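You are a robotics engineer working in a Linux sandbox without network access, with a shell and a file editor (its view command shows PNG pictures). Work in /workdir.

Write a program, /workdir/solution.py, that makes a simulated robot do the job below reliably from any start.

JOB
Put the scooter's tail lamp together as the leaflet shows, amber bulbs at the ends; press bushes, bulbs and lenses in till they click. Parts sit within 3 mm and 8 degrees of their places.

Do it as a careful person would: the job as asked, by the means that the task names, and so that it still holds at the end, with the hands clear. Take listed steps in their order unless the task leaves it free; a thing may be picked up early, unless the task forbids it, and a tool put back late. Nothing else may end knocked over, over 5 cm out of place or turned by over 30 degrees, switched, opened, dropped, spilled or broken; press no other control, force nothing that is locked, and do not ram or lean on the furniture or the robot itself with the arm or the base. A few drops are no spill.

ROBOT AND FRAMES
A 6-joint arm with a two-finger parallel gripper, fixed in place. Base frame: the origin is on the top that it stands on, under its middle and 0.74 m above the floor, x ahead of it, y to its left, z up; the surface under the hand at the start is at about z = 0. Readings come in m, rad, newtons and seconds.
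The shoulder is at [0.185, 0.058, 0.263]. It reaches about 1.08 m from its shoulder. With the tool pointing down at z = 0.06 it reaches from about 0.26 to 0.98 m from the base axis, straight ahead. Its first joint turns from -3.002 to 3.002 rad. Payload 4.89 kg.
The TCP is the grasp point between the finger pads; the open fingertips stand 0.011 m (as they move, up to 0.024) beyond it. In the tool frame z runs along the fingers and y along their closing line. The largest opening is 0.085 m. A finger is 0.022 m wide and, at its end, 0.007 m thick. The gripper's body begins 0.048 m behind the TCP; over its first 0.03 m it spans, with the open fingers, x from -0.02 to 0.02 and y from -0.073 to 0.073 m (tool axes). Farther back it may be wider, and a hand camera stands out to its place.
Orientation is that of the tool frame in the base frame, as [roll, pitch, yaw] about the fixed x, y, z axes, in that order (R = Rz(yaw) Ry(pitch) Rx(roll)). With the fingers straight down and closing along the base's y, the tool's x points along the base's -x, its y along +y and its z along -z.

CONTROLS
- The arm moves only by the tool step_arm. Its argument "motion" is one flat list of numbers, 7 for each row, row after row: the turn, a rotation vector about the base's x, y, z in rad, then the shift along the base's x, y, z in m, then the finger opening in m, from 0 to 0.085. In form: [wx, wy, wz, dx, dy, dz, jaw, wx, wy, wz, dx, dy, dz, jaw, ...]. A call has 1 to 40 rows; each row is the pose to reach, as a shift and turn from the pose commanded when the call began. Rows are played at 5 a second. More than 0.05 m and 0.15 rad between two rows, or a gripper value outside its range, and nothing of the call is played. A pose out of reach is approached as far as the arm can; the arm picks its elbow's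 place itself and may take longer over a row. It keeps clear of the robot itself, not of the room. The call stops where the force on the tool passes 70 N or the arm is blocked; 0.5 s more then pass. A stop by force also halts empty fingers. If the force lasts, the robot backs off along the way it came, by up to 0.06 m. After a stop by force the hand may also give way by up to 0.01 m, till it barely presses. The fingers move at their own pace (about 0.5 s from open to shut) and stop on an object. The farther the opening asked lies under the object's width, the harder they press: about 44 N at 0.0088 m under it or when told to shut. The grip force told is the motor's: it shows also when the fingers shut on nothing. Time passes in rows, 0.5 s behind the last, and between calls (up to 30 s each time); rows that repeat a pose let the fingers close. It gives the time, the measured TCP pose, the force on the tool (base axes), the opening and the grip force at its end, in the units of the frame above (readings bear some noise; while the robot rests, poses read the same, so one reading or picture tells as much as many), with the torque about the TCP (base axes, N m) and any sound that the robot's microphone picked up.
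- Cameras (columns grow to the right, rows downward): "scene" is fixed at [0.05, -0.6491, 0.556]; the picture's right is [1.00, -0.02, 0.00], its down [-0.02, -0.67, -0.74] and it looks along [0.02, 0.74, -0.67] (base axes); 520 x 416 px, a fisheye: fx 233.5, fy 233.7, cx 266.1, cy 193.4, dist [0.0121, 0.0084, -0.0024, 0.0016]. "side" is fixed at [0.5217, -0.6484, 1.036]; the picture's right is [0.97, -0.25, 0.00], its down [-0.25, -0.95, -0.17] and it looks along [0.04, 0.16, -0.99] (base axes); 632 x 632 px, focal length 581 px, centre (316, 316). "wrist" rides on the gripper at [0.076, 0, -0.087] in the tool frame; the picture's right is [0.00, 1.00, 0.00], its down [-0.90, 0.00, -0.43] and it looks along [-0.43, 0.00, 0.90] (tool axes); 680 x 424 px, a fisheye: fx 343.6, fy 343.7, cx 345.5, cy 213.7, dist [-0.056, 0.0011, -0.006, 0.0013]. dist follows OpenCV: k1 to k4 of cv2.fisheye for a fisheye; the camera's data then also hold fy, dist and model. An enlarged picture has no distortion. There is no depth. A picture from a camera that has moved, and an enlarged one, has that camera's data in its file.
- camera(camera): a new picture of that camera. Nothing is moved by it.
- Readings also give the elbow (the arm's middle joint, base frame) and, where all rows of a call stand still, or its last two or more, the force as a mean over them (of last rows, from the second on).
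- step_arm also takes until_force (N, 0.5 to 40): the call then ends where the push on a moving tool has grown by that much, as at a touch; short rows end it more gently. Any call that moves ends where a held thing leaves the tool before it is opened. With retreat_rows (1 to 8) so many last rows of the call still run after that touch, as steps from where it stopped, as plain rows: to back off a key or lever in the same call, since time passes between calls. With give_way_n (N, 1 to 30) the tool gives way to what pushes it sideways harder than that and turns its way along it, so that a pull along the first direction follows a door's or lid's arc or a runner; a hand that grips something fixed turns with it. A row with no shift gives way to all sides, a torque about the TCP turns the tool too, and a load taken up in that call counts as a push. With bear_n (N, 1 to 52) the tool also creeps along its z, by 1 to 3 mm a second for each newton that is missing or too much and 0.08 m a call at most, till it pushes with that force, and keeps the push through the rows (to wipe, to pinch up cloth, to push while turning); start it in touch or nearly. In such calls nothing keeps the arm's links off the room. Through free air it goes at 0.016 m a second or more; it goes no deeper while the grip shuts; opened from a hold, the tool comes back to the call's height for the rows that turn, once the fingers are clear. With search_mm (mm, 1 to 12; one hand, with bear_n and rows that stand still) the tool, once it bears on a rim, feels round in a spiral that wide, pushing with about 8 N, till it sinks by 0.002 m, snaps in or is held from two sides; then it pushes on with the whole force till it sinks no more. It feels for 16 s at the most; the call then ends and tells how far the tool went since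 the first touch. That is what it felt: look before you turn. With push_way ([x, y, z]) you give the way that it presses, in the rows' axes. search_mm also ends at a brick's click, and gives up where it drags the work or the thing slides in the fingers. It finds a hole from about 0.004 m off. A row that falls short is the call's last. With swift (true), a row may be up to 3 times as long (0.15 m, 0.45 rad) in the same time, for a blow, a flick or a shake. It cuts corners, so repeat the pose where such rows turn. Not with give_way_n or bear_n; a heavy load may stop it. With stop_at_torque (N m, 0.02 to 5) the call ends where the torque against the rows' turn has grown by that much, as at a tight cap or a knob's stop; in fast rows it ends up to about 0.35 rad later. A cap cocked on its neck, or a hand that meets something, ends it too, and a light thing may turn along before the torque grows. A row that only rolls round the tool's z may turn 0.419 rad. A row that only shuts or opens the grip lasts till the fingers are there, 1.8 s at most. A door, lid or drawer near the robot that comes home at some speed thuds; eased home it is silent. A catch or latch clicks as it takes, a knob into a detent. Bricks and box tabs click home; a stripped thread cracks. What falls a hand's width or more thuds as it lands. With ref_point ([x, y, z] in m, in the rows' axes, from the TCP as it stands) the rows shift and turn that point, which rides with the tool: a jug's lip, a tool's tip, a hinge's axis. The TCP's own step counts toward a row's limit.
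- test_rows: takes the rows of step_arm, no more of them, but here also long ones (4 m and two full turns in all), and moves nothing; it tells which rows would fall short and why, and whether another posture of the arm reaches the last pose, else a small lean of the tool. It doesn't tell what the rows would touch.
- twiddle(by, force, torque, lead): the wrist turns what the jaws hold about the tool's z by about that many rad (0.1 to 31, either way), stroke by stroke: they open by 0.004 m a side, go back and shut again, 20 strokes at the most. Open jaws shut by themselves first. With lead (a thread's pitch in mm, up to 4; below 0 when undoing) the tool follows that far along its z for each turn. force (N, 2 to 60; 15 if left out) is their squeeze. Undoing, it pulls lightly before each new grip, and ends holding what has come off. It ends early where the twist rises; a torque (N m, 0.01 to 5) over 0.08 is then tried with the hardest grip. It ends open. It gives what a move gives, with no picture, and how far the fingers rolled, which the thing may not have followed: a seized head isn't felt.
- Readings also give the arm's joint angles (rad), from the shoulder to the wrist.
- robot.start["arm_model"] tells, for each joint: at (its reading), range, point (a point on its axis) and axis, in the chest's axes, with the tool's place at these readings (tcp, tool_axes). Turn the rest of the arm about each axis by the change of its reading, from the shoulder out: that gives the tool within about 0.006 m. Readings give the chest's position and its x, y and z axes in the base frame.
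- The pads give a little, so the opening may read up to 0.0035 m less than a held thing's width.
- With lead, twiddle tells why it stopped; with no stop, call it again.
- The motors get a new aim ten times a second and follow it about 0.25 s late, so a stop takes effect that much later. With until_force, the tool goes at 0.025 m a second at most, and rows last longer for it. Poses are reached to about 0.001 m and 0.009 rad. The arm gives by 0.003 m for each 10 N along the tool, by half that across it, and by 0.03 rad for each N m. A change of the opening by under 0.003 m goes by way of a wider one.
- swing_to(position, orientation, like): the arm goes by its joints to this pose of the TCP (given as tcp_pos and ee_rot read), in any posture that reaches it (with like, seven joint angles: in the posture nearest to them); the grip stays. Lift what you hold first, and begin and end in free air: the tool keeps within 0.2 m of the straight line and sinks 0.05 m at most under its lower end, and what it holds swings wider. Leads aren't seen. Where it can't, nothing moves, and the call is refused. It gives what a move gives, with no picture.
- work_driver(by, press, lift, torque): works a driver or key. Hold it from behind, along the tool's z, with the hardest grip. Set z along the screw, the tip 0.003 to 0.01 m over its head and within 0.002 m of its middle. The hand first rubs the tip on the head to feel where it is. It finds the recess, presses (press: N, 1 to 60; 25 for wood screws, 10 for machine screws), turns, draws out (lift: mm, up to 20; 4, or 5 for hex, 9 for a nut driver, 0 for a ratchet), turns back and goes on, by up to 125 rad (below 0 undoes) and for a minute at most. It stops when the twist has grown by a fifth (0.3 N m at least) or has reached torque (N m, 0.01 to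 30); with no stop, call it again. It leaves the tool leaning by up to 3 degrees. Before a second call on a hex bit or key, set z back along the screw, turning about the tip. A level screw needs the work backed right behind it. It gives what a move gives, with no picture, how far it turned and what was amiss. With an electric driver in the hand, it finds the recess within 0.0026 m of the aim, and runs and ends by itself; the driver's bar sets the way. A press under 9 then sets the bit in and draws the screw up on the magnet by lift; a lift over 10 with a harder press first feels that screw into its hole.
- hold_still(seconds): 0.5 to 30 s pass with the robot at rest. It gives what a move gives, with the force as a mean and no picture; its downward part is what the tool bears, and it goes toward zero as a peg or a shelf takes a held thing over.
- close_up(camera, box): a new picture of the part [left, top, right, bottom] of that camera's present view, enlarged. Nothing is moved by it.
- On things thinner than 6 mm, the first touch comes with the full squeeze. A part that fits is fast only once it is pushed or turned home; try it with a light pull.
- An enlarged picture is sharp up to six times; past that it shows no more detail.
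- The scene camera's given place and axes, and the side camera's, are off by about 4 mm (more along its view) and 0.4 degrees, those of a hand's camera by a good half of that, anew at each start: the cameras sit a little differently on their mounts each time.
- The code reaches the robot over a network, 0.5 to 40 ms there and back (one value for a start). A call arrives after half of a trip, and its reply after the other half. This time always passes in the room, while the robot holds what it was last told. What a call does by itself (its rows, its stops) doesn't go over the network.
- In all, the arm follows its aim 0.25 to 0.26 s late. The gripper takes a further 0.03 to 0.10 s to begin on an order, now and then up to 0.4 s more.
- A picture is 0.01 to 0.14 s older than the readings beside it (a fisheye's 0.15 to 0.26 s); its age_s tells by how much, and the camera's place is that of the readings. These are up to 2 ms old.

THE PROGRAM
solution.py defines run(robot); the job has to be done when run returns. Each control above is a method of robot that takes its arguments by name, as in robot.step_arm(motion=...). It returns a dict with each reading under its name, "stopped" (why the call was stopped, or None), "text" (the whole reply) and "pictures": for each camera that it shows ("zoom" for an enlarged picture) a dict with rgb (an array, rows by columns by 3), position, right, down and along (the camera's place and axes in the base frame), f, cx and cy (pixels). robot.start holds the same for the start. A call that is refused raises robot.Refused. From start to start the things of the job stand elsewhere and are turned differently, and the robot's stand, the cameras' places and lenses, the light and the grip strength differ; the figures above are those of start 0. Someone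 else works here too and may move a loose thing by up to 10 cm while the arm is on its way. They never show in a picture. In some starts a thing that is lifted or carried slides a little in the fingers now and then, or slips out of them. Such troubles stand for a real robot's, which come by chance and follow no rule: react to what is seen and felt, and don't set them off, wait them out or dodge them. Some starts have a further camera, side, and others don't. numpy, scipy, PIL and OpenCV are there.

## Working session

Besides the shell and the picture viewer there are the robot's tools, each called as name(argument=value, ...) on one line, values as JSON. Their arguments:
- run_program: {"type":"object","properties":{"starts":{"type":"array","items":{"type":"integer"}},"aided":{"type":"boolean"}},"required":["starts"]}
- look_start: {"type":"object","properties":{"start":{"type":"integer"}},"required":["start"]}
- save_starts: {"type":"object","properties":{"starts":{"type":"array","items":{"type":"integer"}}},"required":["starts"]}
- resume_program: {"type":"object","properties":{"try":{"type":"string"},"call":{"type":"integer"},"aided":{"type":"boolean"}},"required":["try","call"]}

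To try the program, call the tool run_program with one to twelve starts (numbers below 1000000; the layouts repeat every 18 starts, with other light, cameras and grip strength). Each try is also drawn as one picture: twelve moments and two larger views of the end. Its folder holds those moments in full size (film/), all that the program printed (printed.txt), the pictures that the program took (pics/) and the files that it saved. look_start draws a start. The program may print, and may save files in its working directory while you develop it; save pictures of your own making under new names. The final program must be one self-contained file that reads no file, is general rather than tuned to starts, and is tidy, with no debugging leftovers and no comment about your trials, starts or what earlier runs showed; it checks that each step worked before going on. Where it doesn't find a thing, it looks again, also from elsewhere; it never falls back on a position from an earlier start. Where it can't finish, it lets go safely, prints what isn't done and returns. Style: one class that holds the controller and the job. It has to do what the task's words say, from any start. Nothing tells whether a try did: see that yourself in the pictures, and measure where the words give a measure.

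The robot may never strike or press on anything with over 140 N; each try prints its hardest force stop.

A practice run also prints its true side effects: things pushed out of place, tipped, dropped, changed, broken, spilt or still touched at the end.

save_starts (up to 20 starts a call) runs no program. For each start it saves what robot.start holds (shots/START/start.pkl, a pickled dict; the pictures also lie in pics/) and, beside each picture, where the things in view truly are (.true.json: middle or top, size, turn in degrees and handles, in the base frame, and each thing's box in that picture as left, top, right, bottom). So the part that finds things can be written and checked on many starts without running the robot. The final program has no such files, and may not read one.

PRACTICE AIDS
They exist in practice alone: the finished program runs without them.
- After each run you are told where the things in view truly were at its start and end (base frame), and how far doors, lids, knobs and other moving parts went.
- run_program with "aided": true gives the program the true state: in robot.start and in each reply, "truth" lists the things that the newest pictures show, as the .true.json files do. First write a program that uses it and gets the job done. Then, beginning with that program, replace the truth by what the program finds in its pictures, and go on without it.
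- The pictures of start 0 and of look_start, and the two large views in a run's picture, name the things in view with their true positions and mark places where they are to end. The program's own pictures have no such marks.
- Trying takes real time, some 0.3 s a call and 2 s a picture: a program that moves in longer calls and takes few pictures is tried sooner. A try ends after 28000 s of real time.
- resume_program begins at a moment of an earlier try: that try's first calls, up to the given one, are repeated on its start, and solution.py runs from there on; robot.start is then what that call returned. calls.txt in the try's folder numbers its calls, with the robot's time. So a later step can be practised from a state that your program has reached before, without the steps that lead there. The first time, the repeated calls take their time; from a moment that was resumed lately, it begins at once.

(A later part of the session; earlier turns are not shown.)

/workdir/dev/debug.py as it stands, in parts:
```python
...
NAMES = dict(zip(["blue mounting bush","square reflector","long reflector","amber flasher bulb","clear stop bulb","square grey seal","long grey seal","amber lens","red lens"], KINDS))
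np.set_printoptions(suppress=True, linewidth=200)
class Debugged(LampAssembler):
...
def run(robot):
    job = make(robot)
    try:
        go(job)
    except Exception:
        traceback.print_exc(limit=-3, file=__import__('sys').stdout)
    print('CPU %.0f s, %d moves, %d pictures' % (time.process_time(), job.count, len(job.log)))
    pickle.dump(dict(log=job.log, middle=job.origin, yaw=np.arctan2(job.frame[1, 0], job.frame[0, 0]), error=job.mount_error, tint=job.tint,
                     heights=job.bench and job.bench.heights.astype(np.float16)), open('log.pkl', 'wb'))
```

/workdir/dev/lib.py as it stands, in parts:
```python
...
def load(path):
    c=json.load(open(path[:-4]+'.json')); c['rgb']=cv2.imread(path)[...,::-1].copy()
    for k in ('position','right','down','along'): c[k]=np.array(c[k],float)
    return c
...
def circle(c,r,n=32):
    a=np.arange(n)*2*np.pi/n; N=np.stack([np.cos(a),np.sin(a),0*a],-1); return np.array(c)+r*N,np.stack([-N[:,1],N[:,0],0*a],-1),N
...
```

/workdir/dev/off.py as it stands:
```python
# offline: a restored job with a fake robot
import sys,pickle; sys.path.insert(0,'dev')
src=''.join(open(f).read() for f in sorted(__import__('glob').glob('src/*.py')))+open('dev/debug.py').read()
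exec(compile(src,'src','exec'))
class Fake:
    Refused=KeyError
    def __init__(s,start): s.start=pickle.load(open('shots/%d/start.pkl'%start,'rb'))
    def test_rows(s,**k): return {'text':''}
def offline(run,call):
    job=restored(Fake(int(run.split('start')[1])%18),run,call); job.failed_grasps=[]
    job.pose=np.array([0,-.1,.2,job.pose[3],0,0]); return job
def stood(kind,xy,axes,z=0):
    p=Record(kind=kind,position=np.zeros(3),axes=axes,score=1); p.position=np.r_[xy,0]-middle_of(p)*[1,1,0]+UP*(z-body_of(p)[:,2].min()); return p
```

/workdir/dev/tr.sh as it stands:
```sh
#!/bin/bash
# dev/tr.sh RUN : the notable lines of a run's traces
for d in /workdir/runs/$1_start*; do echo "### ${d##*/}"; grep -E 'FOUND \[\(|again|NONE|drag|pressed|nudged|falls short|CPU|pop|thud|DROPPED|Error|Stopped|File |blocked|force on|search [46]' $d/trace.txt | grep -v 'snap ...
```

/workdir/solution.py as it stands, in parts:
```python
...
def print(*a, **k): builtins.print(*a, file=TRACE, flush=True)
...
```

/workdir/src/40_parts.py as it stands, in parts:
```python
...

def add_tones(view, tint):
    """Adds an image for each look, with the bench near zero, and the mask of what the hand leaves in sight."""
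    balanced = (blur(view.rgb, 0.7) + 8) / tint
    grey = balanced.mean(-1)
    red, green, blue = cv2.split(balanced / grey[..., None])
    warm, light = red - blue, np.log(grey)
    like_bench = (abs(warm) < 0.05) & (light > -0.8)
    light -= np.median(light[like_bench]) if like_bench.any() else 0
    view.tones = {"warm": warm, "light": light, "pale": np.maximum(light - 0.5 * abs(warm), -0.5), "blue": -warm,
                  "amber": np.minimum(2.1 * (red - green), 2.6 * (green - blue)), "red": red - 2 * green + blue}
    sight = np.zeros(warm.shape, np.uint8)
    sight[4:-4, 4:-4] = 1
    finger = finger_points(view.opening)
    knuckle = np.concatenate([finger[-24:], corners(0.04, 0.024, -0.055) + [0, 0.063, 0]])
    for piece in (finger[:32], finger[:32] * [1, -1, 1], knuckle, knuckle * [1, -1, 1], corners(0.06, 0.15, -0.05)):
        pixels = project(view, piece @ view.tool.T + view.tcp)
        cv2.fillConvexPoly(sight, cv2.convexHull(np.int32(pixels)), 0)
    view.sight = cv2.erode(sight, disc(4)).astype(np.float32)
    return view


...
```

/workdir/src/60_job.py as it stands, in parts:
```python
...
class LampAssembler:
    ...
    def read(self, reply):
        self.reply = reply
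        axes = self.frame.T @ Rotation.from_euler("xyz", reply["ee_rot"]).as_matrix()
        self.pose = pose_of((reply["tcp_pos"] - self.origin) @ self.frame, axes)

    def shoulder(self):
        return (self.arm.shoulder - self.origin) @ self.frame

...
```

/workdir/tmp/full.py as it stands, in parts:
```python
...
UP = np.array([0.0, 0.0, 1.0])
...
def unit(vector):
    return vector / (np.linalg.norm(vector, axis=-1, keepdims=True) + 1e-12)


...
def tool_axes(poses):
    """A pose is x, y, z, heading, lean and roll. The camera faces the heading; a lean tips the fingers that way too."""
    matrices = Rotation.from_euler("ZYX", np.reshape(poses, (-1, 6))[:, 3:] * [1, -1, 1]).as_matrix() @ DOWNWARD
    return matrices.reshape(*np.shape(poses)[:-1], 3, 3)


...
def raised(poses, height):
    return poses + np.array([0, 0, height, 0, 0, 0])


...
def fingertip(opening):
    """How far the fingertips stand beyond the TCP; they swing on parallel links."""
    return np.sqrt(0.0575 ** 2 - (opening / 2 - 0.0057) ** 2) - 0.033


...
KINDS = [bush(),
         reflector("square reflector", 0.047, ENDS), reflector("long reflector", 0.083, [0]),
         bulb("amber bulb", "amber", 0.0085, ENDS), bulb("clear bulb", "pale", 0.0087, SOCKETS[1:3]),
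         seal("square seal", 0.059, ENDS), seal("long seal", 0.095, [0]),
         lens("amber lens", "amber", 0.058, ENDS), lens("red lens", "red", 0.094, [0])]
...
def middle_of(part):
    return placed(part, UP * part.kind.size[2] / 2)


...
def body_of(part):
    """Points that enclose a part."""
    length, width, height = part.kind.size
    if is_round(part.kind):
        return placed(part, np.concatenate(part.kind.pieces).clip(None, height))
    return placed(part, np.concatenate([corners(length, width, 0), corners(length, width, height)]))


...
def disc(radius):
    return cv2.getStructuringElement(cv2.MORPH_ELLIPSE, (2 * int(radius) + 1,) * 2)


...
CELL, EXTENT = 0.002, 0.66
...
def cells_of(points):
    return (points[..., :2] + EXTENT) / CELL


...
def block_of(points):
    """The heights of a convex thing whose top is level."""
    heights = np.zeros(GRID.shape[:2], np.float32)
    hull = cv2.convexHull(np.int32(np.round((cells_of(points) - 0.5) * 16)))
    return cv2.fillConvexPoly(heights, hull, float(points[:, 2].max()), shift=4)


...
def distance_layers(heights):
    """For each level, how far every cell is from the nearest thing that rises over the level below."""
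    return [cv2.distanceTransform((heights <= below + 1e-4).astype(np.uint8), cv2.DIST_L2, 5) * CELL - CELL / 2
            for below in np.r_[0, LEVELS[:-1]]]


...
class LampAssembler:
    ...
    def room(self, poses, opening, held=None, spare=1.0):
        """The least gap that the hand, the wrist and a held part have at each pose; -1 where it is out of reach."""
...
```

run_program(starts=[54,55,56,57,58,59,60,61,62,63,64,65])

```text
start 54: the simulator could not run this start; take another

start 55: the simulator could not run this start; take another

start 56: the program ran to its end; ended at 281 s after 223 calls; force stops 0; side effects: none; picture: runs/032_start56/film.png
truly, at the start (base frame, m): square reflector middle [0.47, -0.273, 0.012], turned 45.0 degrees; square grey seal middle [0.544, -0.074, 0.011], turned -63.0 degrees; long reflector middle [0.389, -0.46, 0.012], turned -133.0 degrees; long grey seal middle [0.751, -0.229, 0.011], turned -46.0 degrees; square reflector middle [0.369, -0.25, 0.012], turned 135.0 degrees; square grey seal middle [0.626, -0.149, 0.011], turned -16.0 degrees; amber lens middle [0.511, -0.476, 0.014], turned 59.0 degrees; amber flasher bulb middle [0.661, -0.418, 0.023], turned -48.0 degrees; red lens middle [0.897, -0.502, 0.014], turned -45.0 degrees; clear stop bulb middle [0.735, -0.555, 0.017], turned 151.0 degrees; clear stop bulb middle [0.558, -0.371, 0.017], turned 75.0 degrees; amber lens middle [0.737, -0.638, 0.014], turned 128.0 degrees; amber flasher bulb middle [0.694, -0.455, 0.023], turned -48.0 degrees; blue mounting bush middle [0.806, -0.519, 0.009], turned -119.0 degrees; blue mounting bush middle [0.987, -0.443, 0.009], turned -66.0 degrees; red pole washer middle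 [0.355, -0.11, 0.019], turned -45.0 degrees
truly, at the end (base frame, m): square reflector middle [0.47, -0.273, 0.012], turned 45.0 degrees; square grey seal middle [0.544, -0.074, 0.011], turned -63.0 degrees; long reflector middle [0.389, -0.46, 0.012], turned -133.0 degrees; long grey seal middle [0.751, -0.229, 0.011], turned -46.0 degrees; square reflector middle [0.369, -0.25, 0.012], turned 135.0 degrees; square grey seal middle [0.626, -0.149, 0.011], turned -16.0 degrees; amber lens middle [0.511, -0.476, 0.014], turned 59.0 degrees; amber flasher bulb middle [0.661, -0.418, 0.023], turned -48.0 degrees; red lens middle [0.897, -0.502, 0.014], turned -45.0 degrees; clear stop bulb middle [0.735, -0.555, 0.017], turned 151.0 degrees; clear stop bulb middle [0.558, -0.371, 0.017], turned 75.0 degrees; amber lens middle [0.737, -0.638, 0.014], turned 128.0 degrees; amber flasher bulb middle [0.694, -0.455, 0.023], turned -48.0 degrees; blue mounting bush middle [0.674, -0.256, 0.024], turned -120.0 degrees; blue mounting bush middle [1.041, -0.396, 0.008], turned -60.0 degrees; bush holder middle [0.907, -0.393, 0.007], turned -45.0 degrees

start 57: the program ran to its end; ended at 984 s after 682 calls; force stops 0; side effects: none; picture: runs/032_start57/film.png
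truly, at the start (base frame, m): square reflector middle [0.504, -0.141, 0.012], turned -148.0 degrees; square grey seal middle [0.439, -0.084, 0.011], turned -77.0 degrees; long reflector middle [0.441, -0.209, 0.012], turned 46.0 degrees; long grey seal middle [0.747, -0.229, 0.011], turned -43.0 degrees; square reflector middle [0.336, -0.212, 0.012], turned 25.0 degrees; square grey seal middle [0.621, -0.09, 0.011], turned -70.0 degrees; amber lens middle [0.727, -0.455, 0.014], turned -53.0 degrees; amber flasher bulb middle [0.499, -0.259, 0.017], turned 166.0 degrees; red lens middle [0.855, -0.485, 0.014], turned 162.0 degrees; clear stop bulb middle [0.618, -0.5, 0.017], turned -16.0 degrees; clear stop bulb middle [0.463, -0.359, 0.017], turned 38.0 degrees; amber lens middle [0.534, -0.621, 0.014], turned 154.0 degrees; amber flasher bulb middle [0.552, -0.479, 0.017], turned -92.0 degrees; blue mounting bush middle [0.579, -0.428, 0.009], turned -67.0 degrees; blue mounting bush middle [0.824, -0.389, 0.009], turned 32.0 degrees; seal rest middle [0.621, -0.09, 0.005], turned -70.0 degrees
truly, at the end (base frame, m): square reflector middle [0.707, -0.356, 0.032], turned -135.0 degrees; square grey seal middle [0.706, -0.355, 0.036], turned -45.0 degrees; long reflector middle [0.649, -0.298, 0.032], turned 135.0 degrees; long grey seal middle [0.649, -0.298, 0.035], turned -45.0 degrees; square reflector middle [0.592, -0.241, 0.032], turned 135.0 degrees; square grey seal middle [0.592, -0.241, 0.036], turned -45.0 degrees; amber lens middle [0.592, -0.241, 0.051], turned -45.0 degrees; amber flasher bulb middle [0.592, -0.241, 0.04], turned -179.0 degrees; red lens middle [0.649, -0.298, 0.051], turned 135.0 degrees; clear stop bulb middle [0.635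, -0.284, 0.04], turned -1.0 degrees; clear stop bulb middle [0.663, -0.312, 0.04], turned 53.0 degrees; amber lens middle [0.707, -0.355, 0.051], turned -135.0 degrees; amber flasher bulb middle [0.707, -0.355, 0.04], turned -77.0 degrees; blue mounting bush middle [0.726, -0.309, 0.024], turned -38.0 degrees; blue mounting bush middle [0.639, -0.221, 0.024], turned 32.0 degrees; bulb holder block middle [0.579, -0.369, 0.009], turned -45.0 degrees

start 58: the program ran to its end; ended at 776 s after 650 calls; force stops 0; side effects: none; picture: runs/032_start58/film.png
truly, at the start (base frame, m): square reflector middle [0.452, -0.371, 0.012], turned -29.0 degrees; square grey seal middle [0.518, -0.106, 0.011], turned -76.0 degrees; long reflector middle [0.424, -0.239, 0.012], turned 95.0 degrees; long grey seal middle [0.699, -0.254, 0.011], turned -42.0 degrees; square reflector middle [0.634, 0.029, 0.012], turned 77.0 degrees; square grey seal middle [0.633, -0.183, 0.011], turned -47.0 degrees; amber lens middle [0.693, -0.542, 0.014], turned 53.0 degrees; amber flasher bulb middle [0.583, -0.417, 0.023], turned -50.0 degrees; red lens middle [0.813, -0.484, 0.014], turned -139.0 degrees; clear stop bulb middle [0.452, -0.553, 0.017], turned 58.0 degrees; clear stop bulb middle [0.506, -0.478, 0.017], turned -141.0 degrees; amber lens middle [0.756, -0.634, 0.014], turned -66.0 degrees; amber flasher bulb middle [0.548, -0.46, 0.017], turned -130.0 degrees; blue mounting bush middle [0.758, -0.317, 0.009], turned 41.0 degrees; blue mounting bush middle [0.81, -0.321, 0.009], turned 137.0 degrees; red pole washer middle [0.32, -0.146, 0.019], turned -45.0 degrees
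truly, at the end (base frame, m): square reflector middle [0.592, -0.311, 0.032], turned 136.0 degrees; square grey seal middle [0.706, -0.426, 0.036], turned -45.0 degrees; long reflector middle [0.649, -0.369, 0.032], turned 135.0 degrees; long grey seal middle [0.649, -0.369, 0.036], turned -45.0 degrees; square reflector middle [0.706, -0.426, 0.032], turned 45.0 degrees; square grey seal middle [0.592, -0.311, 0.036], turned -45.0 degrees; amber lens middle [0.592, -0.312, 0.051], turned 45.0 degrees; amber flasher bulb middle [0.592, -0.312, 0.04], turned -49.0 degrees; red lens middle [0.649, -0.369, 0.051], turned -45.0 degrees; clear stop bulb middle [0.663, -0.383, 0.04], turned 104.0 degrees; clear stop bulb middle [0.635, -0.355, 0.04], turned -126.0 degrees; amber lens middle [0.707, -0.426, 0.051], turned -135.0 degrees; amber flasher bulb middle [0.707, -0.426, 0.04], turned -116.0 degrees; blue mounting bush middle [0.726, -0.379, 0.024], turned 25.0 degrees; blue mounting bush middle [0.639, -0.292, 0.024], turned 92.0 degrees; bulb holder block middle [0.599, -0.436, 0.009], turned -50.0 degrees

start 59: the simulator could not run this start; take another

start 60: the program ran to its end; ended at 762 s after 633 calls; force stops 0; side effects: none; picture: runs/032_start60/film.png
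truly, at the start (base frame, m): square reflector middle [0.421, -0.477, 0.012], turned -53.0 degrees; square grey seal middle [0.5, -0.066, 0.011], turned -35.0 degrees; long reflector middle [0.407, -0.216, 0.012], turned -150.0 degrees; long grey seal middle [0.67, -0.206, 0.011], turned -45.0 degrees; square reflector middle [0.37, -0.388, 0.012], turned -137.0 degrees; square grey seal middle [0.56, -0.146, 0.011], turned -48.0 degrees; amber lens middle [0.776, -0.47, 0.014], turned -171.0 degrees; amber flasher bulb middle [0.458, -0.435, 0.017], turned -141.0 degrees; red lens middle [0.607, -0.623, 0.014], turned -138.0 degrees; clear stop bulb middle [0.558, -0.489, 0.017], turned -112.0 degrees; clear stop bulb middle [0.497, -0.197, 0.017], turned -59.0 degrees; amber lens middle [0.894, -0.485, 0.014], turned 63.0 degrees; amber flasher bulb middle [0.518, -0.47, 0.017], turned -26.0 degrees; blue mounting bush middle [0.59, -0.523, 0.009], turned 115.0 degrees; blue mounting bush middle [0.733, -0.289, 0.009], turned 113.0 degrees; seal rest middle [0.67, -0.206, 0.005], turned -45.0 degrees
truly, at the end (base frame, m): square reflector middle [0.671, -0.39, 0.032], turned 45.0 degrees; square grey seal middle [0.671, -0.391, 0.036], turned -45.0 degrees; long reflector middle [0.614, -0.333, 0.032], turned 135.0 degrees; long grey seal middle [0.614, -0.333, 0.036], turned -45.0 degrees; square reflector middle [0.557, -0.276, 0.032], turned -135.0 degrees; square grey seal middle [0.557, -0.276, 0.036], turned -45.0 degrees; amber lens middle [0.557, -0.276, 0.051], turned -135.0 degrees; amber flasher bulb middle [0.671, -0.391, 0.04], turned -126.0 degrees; red lens middle [0.614, -0.334, 0.051], turned 135.0 degrees; clear stop bulb middle [0.6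, -0.319, 0.04], turned -98.0 degrees; clear stop bulb middle [0.628, -0.348, 0.04], turned -53.0 degrees; amber lens middle [0.671, -0.391, 0.051], turned 135.0 degrees; amber flasher bulb middle [0.557, -0.276, 0.04], turned -11.0 degrees; blue mounting bush middle [0.691, -0.344, 0.024], turned -169.0 degrees; blue mounting bush middle [0.603, -0.256, 0.024], turned 69.0 degrees; bulb holder block middle [0.543, -0.404, 0.009], turned -45.0 degrees

start 61: the simulator could not run this start; take another

start 62: the program ran to its end; ended at 767 s after 648 calls; force stops 0; side effects: none; picture: runs/032_start62/film.png
truly, at the start (base frame, m): square reflector middle [0.514, -0.154, 0.012], turned 26.0 degrees; square grey seal middle [0.562, 0.015, 0.011], turned -63.0 degrees; long reflector middle [0.42, -0.334, 0.012], turned -14.0 degrees; long grey seal middle [0.76, -0.159, 0.011], turned -48.0 degrees; square reflector middle [0.437, -0.085, 0.012], turned 149.0 degrees; square grey seal middle [0.636, -0.055, 0.011], turned -59.0 degrees; amber lens middle [0.615, -0.495, 0.014], turned -13.0 degrees; amber flasher bulb middle [0.494, -0.371, 0.017], turned -52.0 degrees; red lens middle [0.854, -0.402, 0.014], turned -141.0 degrees; clear stop bulb middle [0.767, -0.433, 0.017], turned -102.0 degrees; clear stop bulb middle [0.588, -0.279, 0.023], turned -48.0 degrees; amber lens middle [0.774, -0.561, 0.014], turned -32.0 degrees; amber flasher bulb middle [0.537, -0.388, 0.017], turned -179.0 degrees; blue mounting bush middle [0.962, -0.365, 0.009], turned -21.0 degrees; blue mounting bush middle [0.812, -0.223, 0.009], turned -12.0 degrees; yellow locking pin middle [0.373, 0.069, 0.017], turned -45.0 degrees
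truly, at the end (base frame, m): square reflector middle [0.627, -0.205, 0.032], turned 135.0 degrees; square grey seal middle [0.742, -0.32, 0.035], turned -45.0 degrees; long reflector middle [0.684, -0.263, 0.032], turned -45.0 degrees; long grey seal middle [0.685, -0.262, 0.035], turned -45.0 degrees; square reflector middle [0.742, -0.32, 0.032], turned 135.0 degrees; square grey seal middle [0.627, -0.205, 0.035], turned -45.0 degrees; amber lens middle [0.627, -0.206, 0.051], turned -45.0 degrees; amber flasher bulb middle [0.742, -0.32, 0.04], turned -21.0 degrees; red lens middle [0.685, -0.263, 0.051], turned -45.0 degrees; clear stop bulb middle [0.67, -0.249, 0.04], turned -57.0 degrees; clear stop bulb middle [0.699, -0.277, 0.04], turned -34.0 degrees; amber lens middle [0.742, -0.32, 0.051], turned -45.0 degrees; amber flasher bulb middle [0.627, -0.206, 0.04], turned -165.0 degrees; blue mounting bush middle [0.762, -0.273, 0.024], turned -96.0 degrees; blue mounting bush middle [0.674, -0.186, 0.024], turned -17.0 degrees; bulb holder block middle [0.638, -0.335, 0.009], turned -48.0 degrees

start 63: the program ran to its end; ended at 1007 s after 667 calls; force stops 0; side effects: none; picture: runs/032_start63/film.png
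truly, at the start (base frame, m): square reflector middle [0.511, 0.08, 0.012], turned 42.0 degrees; square grey seal middle [0.57, 0.35, 0.011], turned -23.0 degrees; long reflector middle [0.616, 0.13, 0.012], turned -168.0 degrees; long grey seal middle [0.804, 0.361, 0.011], turned 0.0 degrees; square reflector middle [0.588, 0.25, 0.012], turned 102.0 degrees; square grey seal middle [0.705, 0.376, 0.011], turned -8.0 degrees; amber lens middle [0.942, 0.061, 0.014], turned 17.0 degrees; amber flasher bulb middle [0.769, 0.058, 0.017], turned -22.0 degrees; red lens middle [1.065, 0.248, 0.014], turned 163.0 degrees; clear stop bulb middle [0.949, 0.146, 0.017], turned 65.0 degrees; clear stop bulb middle [0.727, 0.035, 0.017], turned 46.0 degrees; amber lens middle [1.07, 0.132, 0.014], turned 87.0 degrees; amber flasher bulb middle [0.816, 0.06, 0.017], turned 99.0 degrees; blue mounting bush middle [1.002, 0.161, 0.009], turned -160.0 degrees; blue mounting bush middle [1.058, 0.028, 0.009], turned -175.0 degrees
truly, at the end (base frame, m): square reflector middle [0.901, 0.248, 0.032], turned 90.0 degrees; square grey seal middle [0.901, 0.249, 0.036], turned 0.0 degrees; long reflector middle [0.82, 0.248, 0.032], turned -180.0 degrees; long grey seal middle [0.82, 0.248, 0.036], turned 0.0 degrees; square reflector middle [0.739, 0.248, 0.032], turned 90.0 degrees; square grey seal middle [0.739, 0.248, 0.035], turned 0.0 degrees; amber lens middle [0.739, 0.248, 0.051], turned -90.0 degrees; amber flasher bulb middle [0.901, 0.248, 0.04], turned -7.0 degrees; red lens middle [0.82, 0.248, 0.051], turned -180.0 degrees; clear stop bulb middle [0.8, 0.248, 0.04], turned -26.0 degrees; clear stop bulb middle [0.84, 0.248, 0.04], turned 120.0 degrees; amber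 lens middle [0.901, 0.248, 0.051], turned 90.0 degrees; amber flasher bulb middle [0.739, 0.248, 0.04], turned 128.0 degrees; blue mounting bush middle [0.882, 0.295, 0.024], turned -116.0 degrees; blue mounting bush middle [0.758, 0.295, 0.024], turned -69.0 degrees; bulb holder block middle [0.82, 0.148, 0.009], turned 0.0 degrees

start 64: the program ran to its end; ended at 756 s after 658 calls; force stops 0; side effects: none; picture: runs/032_start64/film.png
truly, at the start (base frame, m): square reflector middle [0.495, -0.263, 0.012], turned -64.0 degrees; square grey seal middle [0.491, -0.074, 0.011], turned -46.0 degrees; long reflector middle [0.554, -0.172, 0.012], turned 4.0 degrees; long grey seal middle [0.74, -0.207, 0.011], turned -42.0 degrees; square reflector middle [0.564, 0.034, 0.012], turned 13.0 degrees; square grey seal middle [0.662, -0.142, 0.011], turned -51.0 degrees; amber lens middle [0.836, -0.323, 0.014], turned -56.0 degrees; amber flasher bulb middle [0.471, -0.354, 0.017], turned -171.0 degrees; red lens middle [0.842, -0.514, 0.014], turned -8.0 degrees; clear stop bulb middle [0.596, -0.537, 0.017], turned -45.0 degrees; clear stop bulb middle [0.473, -0.472, 0.017], turned -156.0 degrees; amber lens middle [0.749, -0.645, 0.014], turned 120.0 degrees; amber flasher bulb middle [0.55, -0.405, 0.017], turned 157.0 degrees; blue mounting bush middle [0.874, -0.608, 0.009], turned -136.0 degrees; blue mounting bush middle [0.594, -0.476, 0.009], turned -117.0 degrees; stator leaflet middle [0.411, 0.341, 0.133], turned -45.0 degrees
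truly, at the end (base frame, m): square reflector middle [0.627, -0.277, 0.032], turned -135.0 degrees; square grey seal middle [0.742, -0.391, 0.035], turned -45.0 degrees; long reflector middle [0.684, -0.334, 0.032], turned -45.0 degrees; long grey seal middle [0.685, -0.333, 0.036], turned -45.0 degrees; square reflector middle [0.742, -0.391, 0.032], turned -45.0 degrees; square grey seal middle [0.628, -0.276, 0.035], turned -45.0 degrees; amber lens middle [0.627, -0.276, 0.051], turned -45.0 degrees; amber flasher bulb middle [0.742, -0.391, 0.04], turned -155.0 degrees; red lens middle [0.684, -0.334, 0.051], turned -45.0 degrees; clear stop bulb middle [0.67, -0.32, 0.04], turned 30.0 degrees; clear stop bulb middle [0.699, -0.348, 0.04], turned -110.0 degrees; amber lens middle [0.742, -0.391, 0.051], turned 45.0 degrees; amber flasher bulb middle [0.627, -0.276, 0.04], turned 171.0 degrees; blue mounting bush middle [0.674, -0.257, 0.024], turned -105.0 degrees; blue mounting bush middle [0.762, -0.344, 0.024], turned -102.0 degrees; bulb holder block middle [0.614, -0.404, 0.009], turned -45.0 degrees

start 65: the program did not end by itself; ended at 30 s after 33 calls; force stops 0; side effects: none; picture: runs/032_start65/film.png
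truly, at the start (base frame, m): square reflector middle [0.479, -0.405, 0.012], turned -169.0 degrees; square grey seal middle [0.569, 0.025, 0.011], turned -26.0 degrees; long reflector middle [0.53, -0.083, 0.012], turned 142.0 degrees; long grey seal middle [0.755, -0.145, 0.011], turned -51.0 degrees; square reflector middle [0.446, -0.197, 0.012], turned 147.0 degrees; square grey seal middle [0.647, -0.048, 0.011], turned -46.0 degrees; amber lens middle [0.744, -0.487, 0.014], turned -163.0 degrees; amber flasher bulb middle [0.594, -0.324, 0.023], turned -44.0 degrees; red lens middle [0.835, -0.416, 0.014], turned -36.0 degrees; clear stop bulb middle [0.553, -0.426, 0.017], turned -31.0 degrees; clear stop bulb middle [0.561, -0.161, 0.017], turned 82.0 degrees; amber lens middle [0.991, -0.318, 0.014], turned -133.0 degrees; amber flasher bulb middle [0.662, -0.323, 0.017], turned 42.0 degrees; blue mounting bush middle [0.874, -0.541, 0.009], turned 175.0 degrees; blue mounting bush middle [0.638, -0.51, 0.009], turned -40.0 degrees; seal rest middle [0.647, -0.048, 0.005], turned -46.0 degrees
truly, at the end (base frame, m): square reflector middle [0.479, -0.405, 0.012], turned -169.0 degrees; square grey seal middle [0.569, 0.025, 0.011], turned -26.0 degrees; long reflector middle [0.53, -0.083, 0.012], turned 142.0 degrees; long grey seal middle [0.755, -0.145, 0.011], turned -51.0 degrees; square reflector middle [0.446, -0.197, 0.012], turned 147.0 degrees; square grey seal middle [0.647, -0.048, 0.011], turned -46.0 degrees; amber lens middle [0.744, -0.487, 0.014], turned -163.0 degrees; amber flasher bulb middle [0.594, -0.324, 0.023], turned -44.0 degrees; red lens middle [0.835, -0.416, 0.014], turned -36.0 degrees; clear stop bulb middle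 [0.553, -0.426, 0.017], turned -31.0 degrees; clear stop bulb middle [0.561, -0.161, 0.017], turned 82.0 degrees; amber lens middle [0.991, -0.318, 0.014], turned -133.0 degrees; amber flasher bulb middle [0.662, -0.323, 0.017], turned 42.0 degrees; blue mounting bush middle [0.874, -0.541, 0.009], turned 175.0 degrees; blue mounting bush middle [0.638, -0.51, 0.009], turned -40.0 degrees; red pole washer middle [0.355, -0.039, 0.019], turned -45.0 degrees
```

```bash
cd /workdir; dev/tr.sh 032 130 10
```

```text
### 032_start54
### 032_start55
### 032_start56
blue bush: it is no longer where it was; trying again
   examined NONE [36, 37]
     15 blue bush: there is no way to grip or move it; trying again
Stopped: the blue bush could not be put in. Not in place: blue bush, square reflector, square reflector, long reflector, amber bul
CPU 97 s, 92 moves, 69 pictures
### 032_start57
FOUND [('clear bulb', np.float64(0.58)), ('clear bulb', np.float64(0.51)), ('clear bulb', np.float64(0.57)), ('amber lens', np.flo
   falls short [-0.06  0.05  0.07  1.57 -0.    0.  ] 0.13 0 [ 1.73  1.73  1.73 -1.36 -1.36 -1.36] would fall short: row 13, 14, 15
   falls short [-0.06  0.05  0.07  1.57 -0.    0.  ] 0.2 0.1 [ 1.73  1.73  1.68 -1.51 -1.36 -1.36] would fall short: row 13, 14, 1
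   falls short [-0.06  0.05  0.07  1.57 -0.    0.  ] 0.34 0 [ 1.73  1.73  1.73 -1.36 -1.36 -1.36] would fall short: row 13, 14, 15
   falls short [-0.06  0.05  0.07  1.57 -0.    0.  ] 0.34 0.1 [ 1.73  1.73  1.68 -1.51 -1.36 -1.36] would fall short: row 13, 14, 
   falls short [-0.06  0.05  0.07  1.57 -0.    0.  ] 0.34 0.25 [ 1.73  1.73  1.6  -1.55 -1.36 -1.36] would fall short: row 15, 16,
square reflector: it slipped out of the fingers; trying again
  nudged [ 3.1  4.3 -0. ] [  4.    2.7 -26.9] [-0.9, -0.2, 2.1]
CPU 104 s, 437 moves, 115 pictures
### 032_start58
FOUND [('amber bulb', np.float64(0.79))] 16
  nudged [-3. -0. -0.] [ -2.6  -1.1 -19.3] [0.3, 1.3, 3.1]
CPU 109 s, 421 moves, 109 pictures
### 032_start59
### 032_start60
FOUND [('clear bulb', np.float64(0.58))] 16
square reflector: it slipped out of the fingers; trying again
CPU 104 s, 395 moves, 113 pictures
### 032_start61
### 032_start62
FOUND [('amber bulb', np.float64(0.58))] 16
   examined NONE [32, 33]
CPU 108 s, 396 moves, 123 pictures
### 032_start63
FOUND [('amber lens', np.float64(0.75)), ('clear bulb', np.float64(0.57))] 16
   examined NONE [112, 113]
CPU 88 s, 417 moves, 123 pictures
### 032_start64
   falls short [-0.13 -0.32  0.2   0.52 -0.44  0.  ] 0.2 0.1 [ 2.74  2.74  2.91 -0.63 -0.78 -0.78] would fall short: row 14, 15, 1
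   falls short [-0.13 -0.32  0.2   0.52 -0.44  0.  ] 0.34 0.1 [ 2.74  2.74  2.91 -0.63 -0.78 -0.78] would fall short: row 14, 15, 
square reflector: it slipped out of the fingers; trying again
  nudged [-3.1  0.4 -0. ] [ -4.1   0.5 -22.4] [-1.1, -0.4, 3.0]
CPU 101 s, 410 moves, 121 pictures
### 032_start65
```

```bash
cd /workdir; for s in 54 55 59 61 65; do echo "## $s"; ls runs/032_start$s | tr '\n' ' '; echo; cat runs/032_start$s/printed.txt 2>/dev/null | tail -5 | cut -c1-300; tail -3 runs/032_start$s/calls.txt 2>/dev/null | cut -c1-200; tail -3 runs/032_start$s/trace.txt 2>/dev/null; done; df -h /workdir /tmp | cat; du -sh runs; free -m
```

```text
## 54
pics printed.txt solution.py trace.txt 
LAMP [ 0.6134 -0.333  -0.0001] -44.85 [-1.4  0.9  1.4 -3.3 -2.6 -1.9] 0.5 6
## 55
pics printed.txt solution.py trace.txt 
LAMP [ 0.6488 -0.3693 -0.0004] -44.87 [-0.5 -1.   2.1 -3.9 -5.7 -3.2] 0.5 6
## 59
pics printed.txt solution.py trace.txt 
LAMP [ 0.7544 -0.3334 -0.0002] -44.84 [ 0.1 -0.4 -1.  -0.5 -2.  -1.8] 0.5 6
## 61
pics printed.txt solution.py trace.txt 
LAMP [ 0.6193  0.2481 -0.0013] 0.28 [ 0.7  0.8  2.5 -1.   4.9  1.1] 0.49 6
## 65
calls.txt film film.png pics printed.txt solution.py trace.txt 
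31 28.1 s test_rows
32 30.1 s step_arm
33 30.1 s close_up
LAMP [ 0.684  -0.2625  0.0002] -44.98 [-2.1  0.3 -1.2 -1.3 -0.7 -1.8] 0.5 6
Filesystem      Size  Used Avail Use% Mounted on
/dev/vda        252G  5.9G   76G   8% /
/dev/vda        252G  5.9G   76G   8% /
4.4G	runs
               total        used        free      shared  buff/cache   available
Mem:            3987         295        3775          13          81        3692
Swap:              0           0           0
```

```bash
cd /workdir; cut -c1-170 runs/032_start56/trace.txt | head -32; for s in 57 60 64; do echo "## $s"; grep -B7 -A4 'slipped' runs/032_start$s/trace.txt | cut -c1-170; done; grep 'falls short' runs/032_start57/trace.txt | head -1 | cut -c1-400
```

```text
LAMP [ 0.6844 -0.3339  0.0004] -45.03 [ 1.8 -0.5 -0.5 -0.5 -2.1  1.8] 0.49 6
FOUND [] 15
== blue bush -0.062 136.8
   (call 75)
   examined [29, 30] [217.1 -45.3   9. ] z [-0.  0.  1.] [0.96 0.9 ]  
  grasp [ 0.217 -0.045  0.034  4.712  0.     0.   ] 0.03 0.0097 0.0
   pregrasp [31] [217.2 -45.1   9. ] z [-0.  0.  1.] [0.87] moved [0.  0.1 0. ] 
  grip [ 0.1  0.7 -0.2] 0.0179 24.3 held [-0.7 -0.1 24.9]
   inhand 32 | 0.78 [-0.3  0.1 -0. ] [ 0. -0.  0.] | 0.88 [-0.2  0.3 -0.2] [ 0.  -3.4  0. ] 
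  search 2 from [-0.4  0.4 10.8] to [-0.1 -0.7  0.1] 1 [0.8, 0.1, 0.2] 0.0179 stopped in row 8: it sank and 
== blue bush 0.062 168.1
   (call 102)
   examined [33, 34] [291.  136.5   9. ] z [-0.  0.  1.] [0.98 0.86]  
  grasp [0.281 0.134 0.032 0.262 0.5   0.   ] 0.03 0.0055 1.32
   pregrasp [35] [291.  136.5   9. ] z [-0.  0.  1.] [0.] moved [0. 0. 0.] 
blue bush: it is no longer where it was; trying again
   examined NONE [36, 37]
   examined [39, 40] [296.2 207.3   8.5] z [0.1  0.88 0.46] [0.9  0.91]  
blue bush: there is no way to grip or move it; trying again
   examined [41, 42] [295.9 207.4   8.5] z [0.1  0.88 0.47] [0.89 0.9 ]  
blue bush: there is no way to grip or move it; trying again
   examined [43, 44] [295.7 206.9   8.5] z [0.1  0.88 0.46] [0.89 0.89]  
blue bush: there is no way to grip or move it; trying again
   examined [45, 46] [295.8 207.1   8.5] z [0.1  0.88 0.47] [0.89 0.89]  
blue bush: there is no way to grip or move it; trying again
   examined [47, 48] [295.6 207.    8.5] z [0.1  0.88 0.47] [0.88 0.9 ]  
blue bush: there is no way to grip or move it; trying again
   examined [49, 50] [295.9 207.2   8.5] z [0.1  0.88 0.46] [0.89 0.9 ]  
blue bush: there is no way to grip or move it; trying again
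   examined [51, 52] [295.9 207.2   8.5] z [0.1  0.88 0.47] [0.89 0.89]  
blue bush: there is no way to grip or move it; trying again
   examined [53, 54] [296.2 207.6   8.5] z [0.1  0.88 0.46] [0.89 0.89]  
## 57
  search 2 from [-0.2 -0.3 10.1] to [ 0.5 -0.3  0. ] 2 [1.0, 1.2, 1.8] 0.0176 stopped in row 8: it sank and 
== square reflector -0.081 256.5
   (call 134)
   examined [37, 38] [-214.     7.4   12.1] z [ 0. -0.  1.] [0.99 0.98]  
  grasp [-0.214  0.007  0.041  4.481  0.     0.   ] 0.06 0.008 0.02
   pregrasp [39] [-214.1    7.2   12.1] z [ 0. -0.  1.] [0.96] moved [-0.1 -0.3 -0. ] 
  grip [-0.1  0.   0.2] 0.042 0.0 held [ 0.2  0.  28.9]
square reflector: it slipped out of the fingers; trying again
   examined [40, 41] [-281.9 -161.4   12.1] z [ 0. -0.  1.] [0.98 0.97]  
  grasp [-0.282 -0.161  0.041  4.36   0.     0.   ] 0.06 0.0191 0.06
   pregrasp [42] [-282.1 -161.7   12.1] z [ 0. -0.  1.] [0.97] moved [-0.2 -0.3 -0. ] 
  grip [-0.1 -0.1 -0.3] 0.0468 20.3 held [ 0.1 -0.1 28.4]
## 60
  set down at [ 0.181 -0.074  0.04   4.712  0.204 -0.   ]
  touched [ 1.7 -0.3  4.7] [0.1, 0.4, 0.2]
   examined [39, 40] [182.4 -78.   12.1] z [ 0. -0.  1.] [1.   0.99]  
  grasp [ 0.182 -0.078  0.041  4.712  0.     0.   ] 0.06 0.0191 0.0
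   pregrasp [41] [182.5 -78.4  12.1] z [ 0. -0.  1.] [0.98] moved [ 0.1 -0.4  0. ] 
  grip [-0.3  0.2  0.1] 0.0469 16.5 held [-0.2  0.3 28.8]
     [240 s]  stopped in row 3: the held thing left the tool; the commande 0.0423
square reflector: it slipped out of the fingers; trying again
   examined [42, 43] [-134.2 -210.7   12.1] z [ 0. -0.  1.] [0.99 0.99]  
  grasp [-0.134 -0.211  0.041 -0.037  0.     0.   ] 0.06 0.0191 0.08
   pregrasp [44] [-134.1 -210.4   12.1] z [ 0. -0.  1.] [0.95] moved [0.1 0.3 0. ] 
  grip [ 0.4  0.4 -0.8] 0.0468 17.8 held [ 0.4 -0.3 27.9]
## 64
   (call 203)
   examined [53, 54] [-344.5  175.2   12.1] z [0. 0. 1.] [0.99 0.98]  
  grasp [-0.344  0.175  0.041  1.006  0.     0.   ] 0.06 0.0191 0.05
   pregrasp [55] [-344.6  175.5   12.1] z [0. 0. 1.] [0.99] moved [-0.1  0.3 -0. ] 
  grip [-0.  -0.9  0.8] 0.0467 11.9 held [-0.8  0.4 29.5]
   inhand 56 | 0.85 [-0.6 -0.1 -0. ] [ 0. -0. -0.] | 0.95 [-0.3 -0.4 -0.4] [ 0.   0.  -0.1] 
  lowered to [ 0.5  0.5 14. ] [-0.9, 0.4, 0.0]
square reflector: it slipped out of the fingers; trying again
   seat [57, 58] [81.  -0.  32.1] z [0.01 0.   1.  ] [0.99 1.  ] moved [ 0.  -0.   0.1] 
== long reflector 0 297.9
   (call 235)
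   examined [59, 60] [-206.9   23.    12.1] z [ 0. -0.  1.] [0.99 0.99]  
   falls short [-0.06  0.05  0.07  1.57 -0.    0.  ] 0.13 0 [ 1.73  1.73  1.73 -1.36 -1.36 -1.36] would fall short: row 13, 14, 15 (row 13: joint 6 at its end (1 is at the shoulder); short by 0.007 m and 1.85 rad; another posture of the arm reaches the last pose)
```

View /workdir/runs/032_start56/film.png

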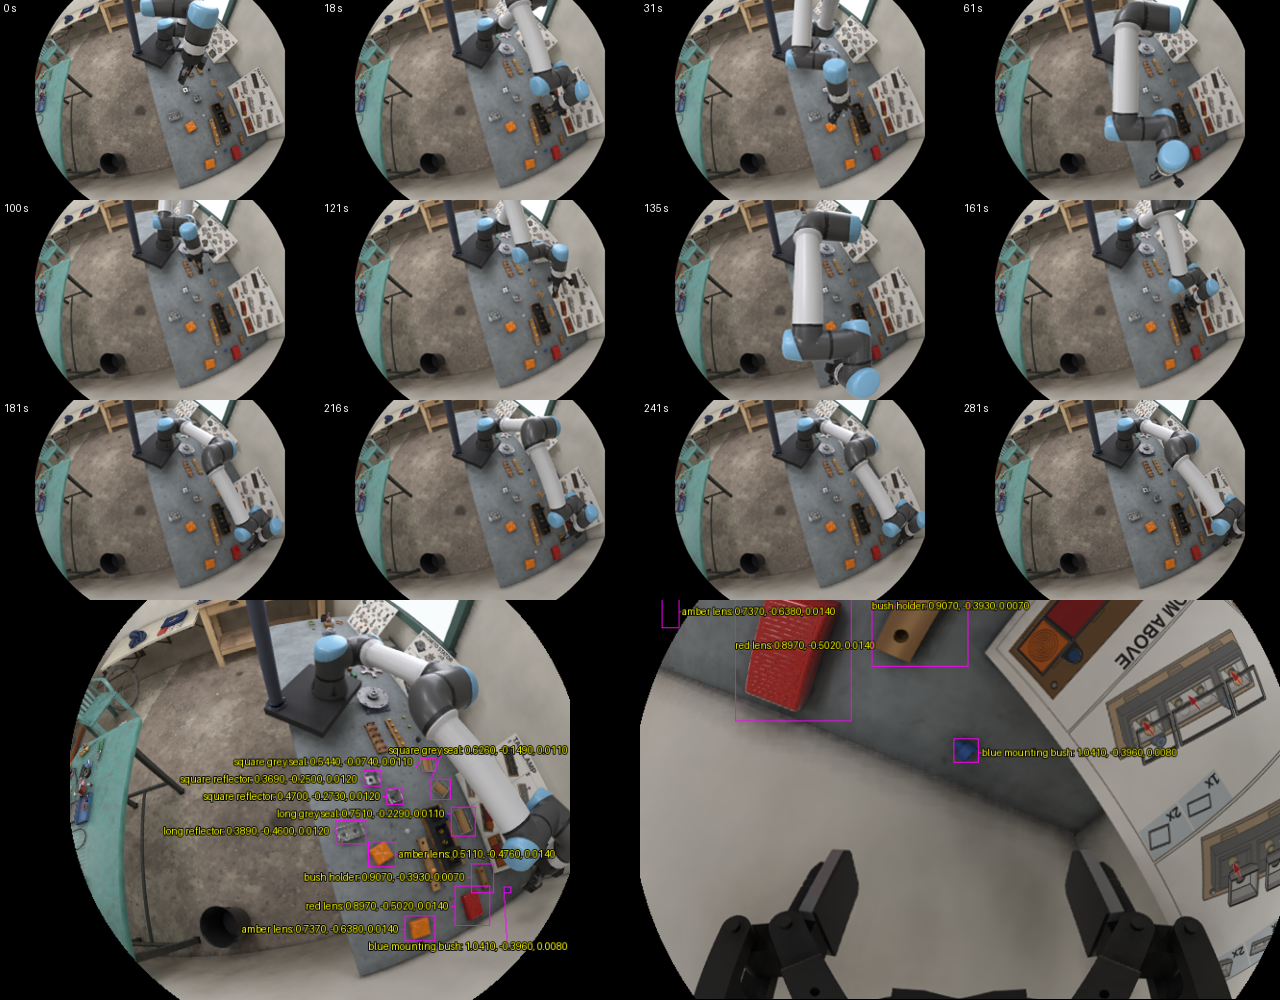

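```bash
cd /workdir; python3 - <<'E'
p='src/40_parts.py'; s=open(p).read()
s=s.replace('''def add_tones(view, tint):
    """Adds an image for each look, with the bench near zero, and the mask of what the hand leaves in sight."""''','''def with_tones(view, tint):
    """The view with an image for each look, the bench near zero in them, and the mask of what the hand leaves in sight."""''')
s=s.replace('''    view.tones = {"warm": warm, "light": light, "pale": np.maximum(light - 0.5 * abs(warm), -0.5), "blue": -warm,
                  "amber": np.minimum''','''    tones = {"warm": warm, "light": light, "pale": np.maximum(light - 0.5 * abs(warm), -0.5), "blue": -warm,
             "amber": np.minimum''')
s=s.replace('''    view.sight = cv2.erode(sight, disc(4)).astype(np.float32)
    return view
''','''    return Record(**{**vars(view), "tones": tones, "sight": cv2.erode(sight, disc(4)).astype(np.float32)})
''')
open(p,'w').write(s)
p='src/60_job.py'; s=open(p).read()
s=s.replace('add_tones','with_tones')
open(p,'w').write(s)
p='dev/t3.py'; s=open(p).read()
s=s.replace("np.set_printoptions","def add_tones(v,t): vars(v).update(vars(with_tones(v,t))); return v\nnp.set_printoptions",1)
open(p,'w').write(s)
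E
cat >> dev/off.py <<'E'
def add_tones(v,t): vars(v).update(vars(with_tones(v,t))); return v
E
sed -i "s/print('CPU %.0f s, %d moves, %d pictures' % (time.process_time(), job.count, len(job.log)))/print('CPU %.0f s, %d moves, %d pictures' % (time.process_time(), job.count, len(job.log)), [l.split()[1] for l in open('\/proc\/self\/status') if l.startswith(('VmHWM', 'RssAnon'))])/" dev/debug.py
cat dev/t21.py; cat > dev/t26.py <<'E'
from off import *
job=offline('032_start56',102)
L=pickle.load(open('runs/032_start56/log.pkl','rb')); H=L['heights'].astype(np.float32)
im=cv2.applyColorMap((np.sqrt(np.minimum(H,.3)/.3)*255).astype(np.uint8),cv2.COLORMAP_VIRIDIS)
for p in job.loose: cv2.polylines(im,[cv2.convexHull(np.int32(cells_of(body_of(p))))],True,(255,255,255))
cv2.circle(im,tuple(np.int32(cells_of(np.array([.296,.207])))),4,(0,0,255),-1)
c=np.int32(cells_of(job.shoulder())); cv2.circle(im,tuple(c),5,(0,255,255),-1); cv2.circle(im,tuple(c),int(.927/CELL),(0,255,255),1)
cv2.imwrite('tmp/a.png',cv2.resize(im[::-1][100:560],None,fx=1.3,fy=1.3))
E
cd dev && cd .. && PYTHONPATH=dev OMP_NUM_THREADS=1 python3 dev/t26.py
```

```text
import sys; sys.path.insert(0,'dev')
from off import *
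run,call=sys.argv[1],int(sys.argv[2])
state,_=pickle.load(gzip.open('/workdir/runs/%s/state_%d.pkl.gz'%(run,call)))
job=offline(run,call); job.pose=state['pose']
print(job.pose, job.posture(job.pose), job.room(job.pose[None],WIDEST), job.shoulder())
for dz in (0,.02,.05,.1,.2): print(dz,job.room(raised(job.pose[None],dz),WIDEST), job.posture(raised(job.pose,dz)).reached)
H=np.maximum.reduce([job.bench.heights]+[block_of(body_of(p)) for p in job.loose])
im=cv2.applyColorMap((np.sqrt(H.clip(0,.3)/.3)*255).astype(np.uint8),cv2.COLORMAP_JET)
for c in cells_of(in_tool_frames(job.pose[None],hand_balls(WIDEST)[:,:3]))[0]: cv2.circle(im,tuple(map(int,c)),1,(255,255,255))
cv2.imwrite('tmp/a.png',im[::-1])
print([(p.kind.name,middle_of(p).round(3)) for p in job.loose if p.kind.family=='bush'])Traceback (most recent call last):
  File "/workdir/dev/t26.py", line 1, in <module>
    from off import *
  File "/workdir/dev/off.py", line 4, in <module>
    exec(compile(src,'src','exec'))
    ~~~~^^^^^^^^^^^^^^^^^^^^^^^^^^^
  File "src", line 11, in <module>
ModuleNotFoundError: No module named 'cv2'
```

View /workdir/tmp/a.png

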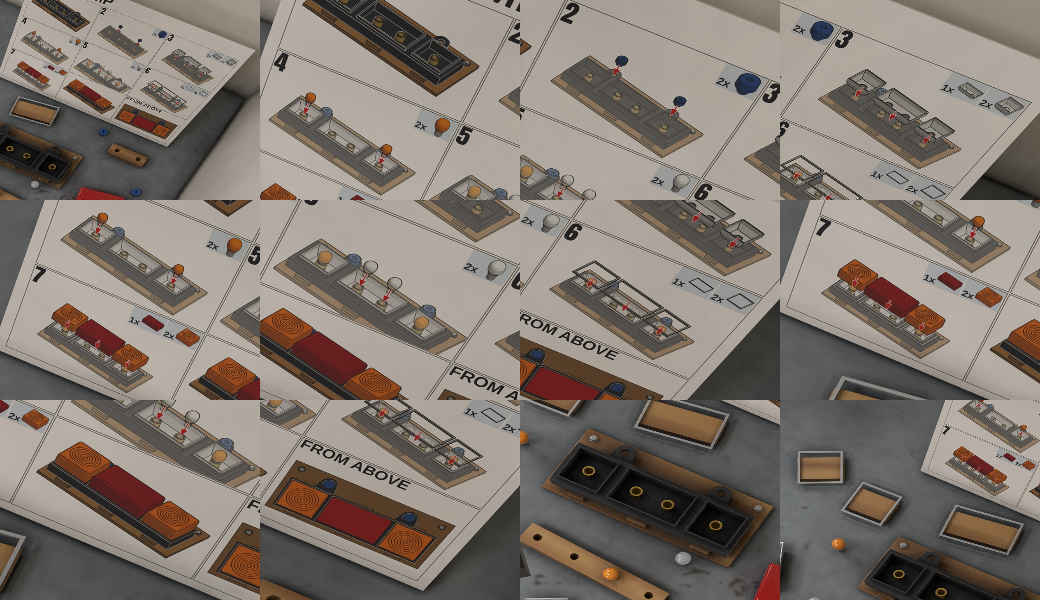

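```bash
cd /workdir; OMP_NUM_THREADS=1 python3 dev/t26.py && echo ok
```

```text
ok
```

View /workdir/tmp/a.png

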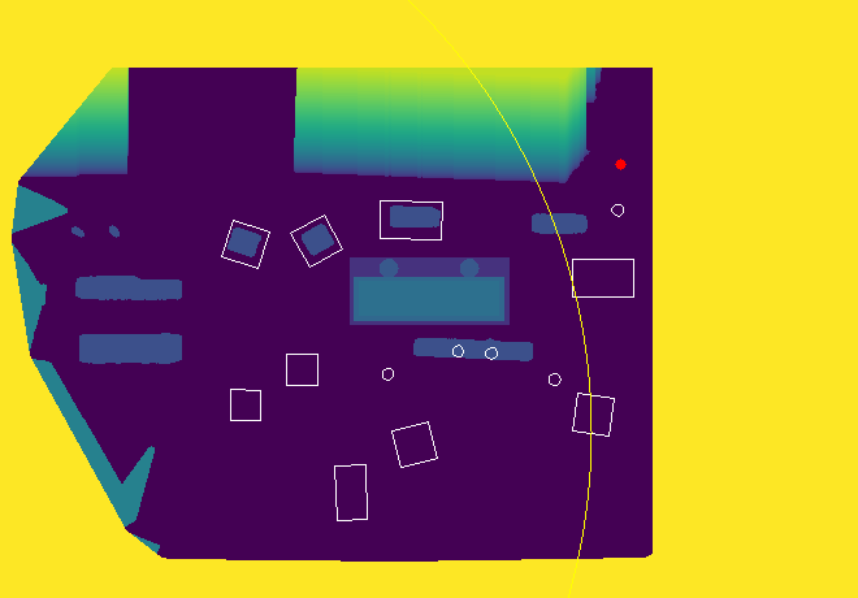

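```bash
cd /workdir; cat > dev/t27.py <<'E'
from off import *
job=offline('032_start56',102)
L=pickle.load(open('runs/032_start56/log.pkl','rb')); H=L['heights'].astype(np.float32)
K=KINDS[0]
job.loose=[p for p in job.loose if p.kind is not K]
job.layers=distance_layers(np.maximum.reduce([H]+[block_of(body_of(p)) for p in job.loose+job.seated]))
z=unit(np.array([.1,.88,.47])); y=unit(np.cross(z,UP)); part=stood(K,[.296,.207],np.stack([np.cross(y,z),y,z],-1))
top=np.r_[middle_of(part)[:2],body_of(part)[:,2].max()]
print('radial',np.arctan2(*(top-job.shoulder())[1::-1]), np.linalg.norm((top-job.shoulder())[:2]))
for lean in (.5,.6,.7,.8,.9,1.05,-.7,-.9):
    hs=np.arange(48)*np.pi/24
    poses=np.array([[0,0,0,h,lean,0] for h in hs]); poses[:, :3] = top - tool_axes(poses)[..., 2] * fingertip(0) + UP * 0.011 * abs(np.sin(poses[:, 4:5]))
    r=np.minimum(job.room(raised(poses,.006),0),job.room(raised(poses,.03),0))
    print(lean,[(round(h,2),round(x*1e3,1)) for h,x in zip(hs.tolist(),r.tolist()) if x>-1])
E
OMP_NUM_THREADS=1 python3 dev/t27.py
```

```text
radial 0.4010498234998964 1.0572973126341212
0.5 []
0.6 []
0.7 [(0.13, -32.0), (0.26, -32.0), (0.39, -23.1), (0.52, -11.0), (0.65, -5.4)]
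0.8 [(0.0, -32.0), (0.13, -32.0), (0.26, -32.0), (0.39, -28.3), (0.52, -28.3), (0.65, -8.3), (0.79, -0.8)]
0.9 [(0.0, -32.0), (0.13, -32.0), (0.26, -32.0), (0.39, -32.0), (0.52, -32.0), (0.65, -10.2), (0.79, 0.7), (0.92, 8.3)]
1.05 [(0.0, -32.0), (0.13, -43.6), (0.26, -44.4), (0.39, -44.1), (0.52, -36.8), (0.65, -34.1), (0.79, -31.7), (0.92, -22.9)]
-0.7 [(3.8, -5.4)]
-0.9 [(3.8, -10.2), (3.93, 0.7), (4.06, 9.2)]
```

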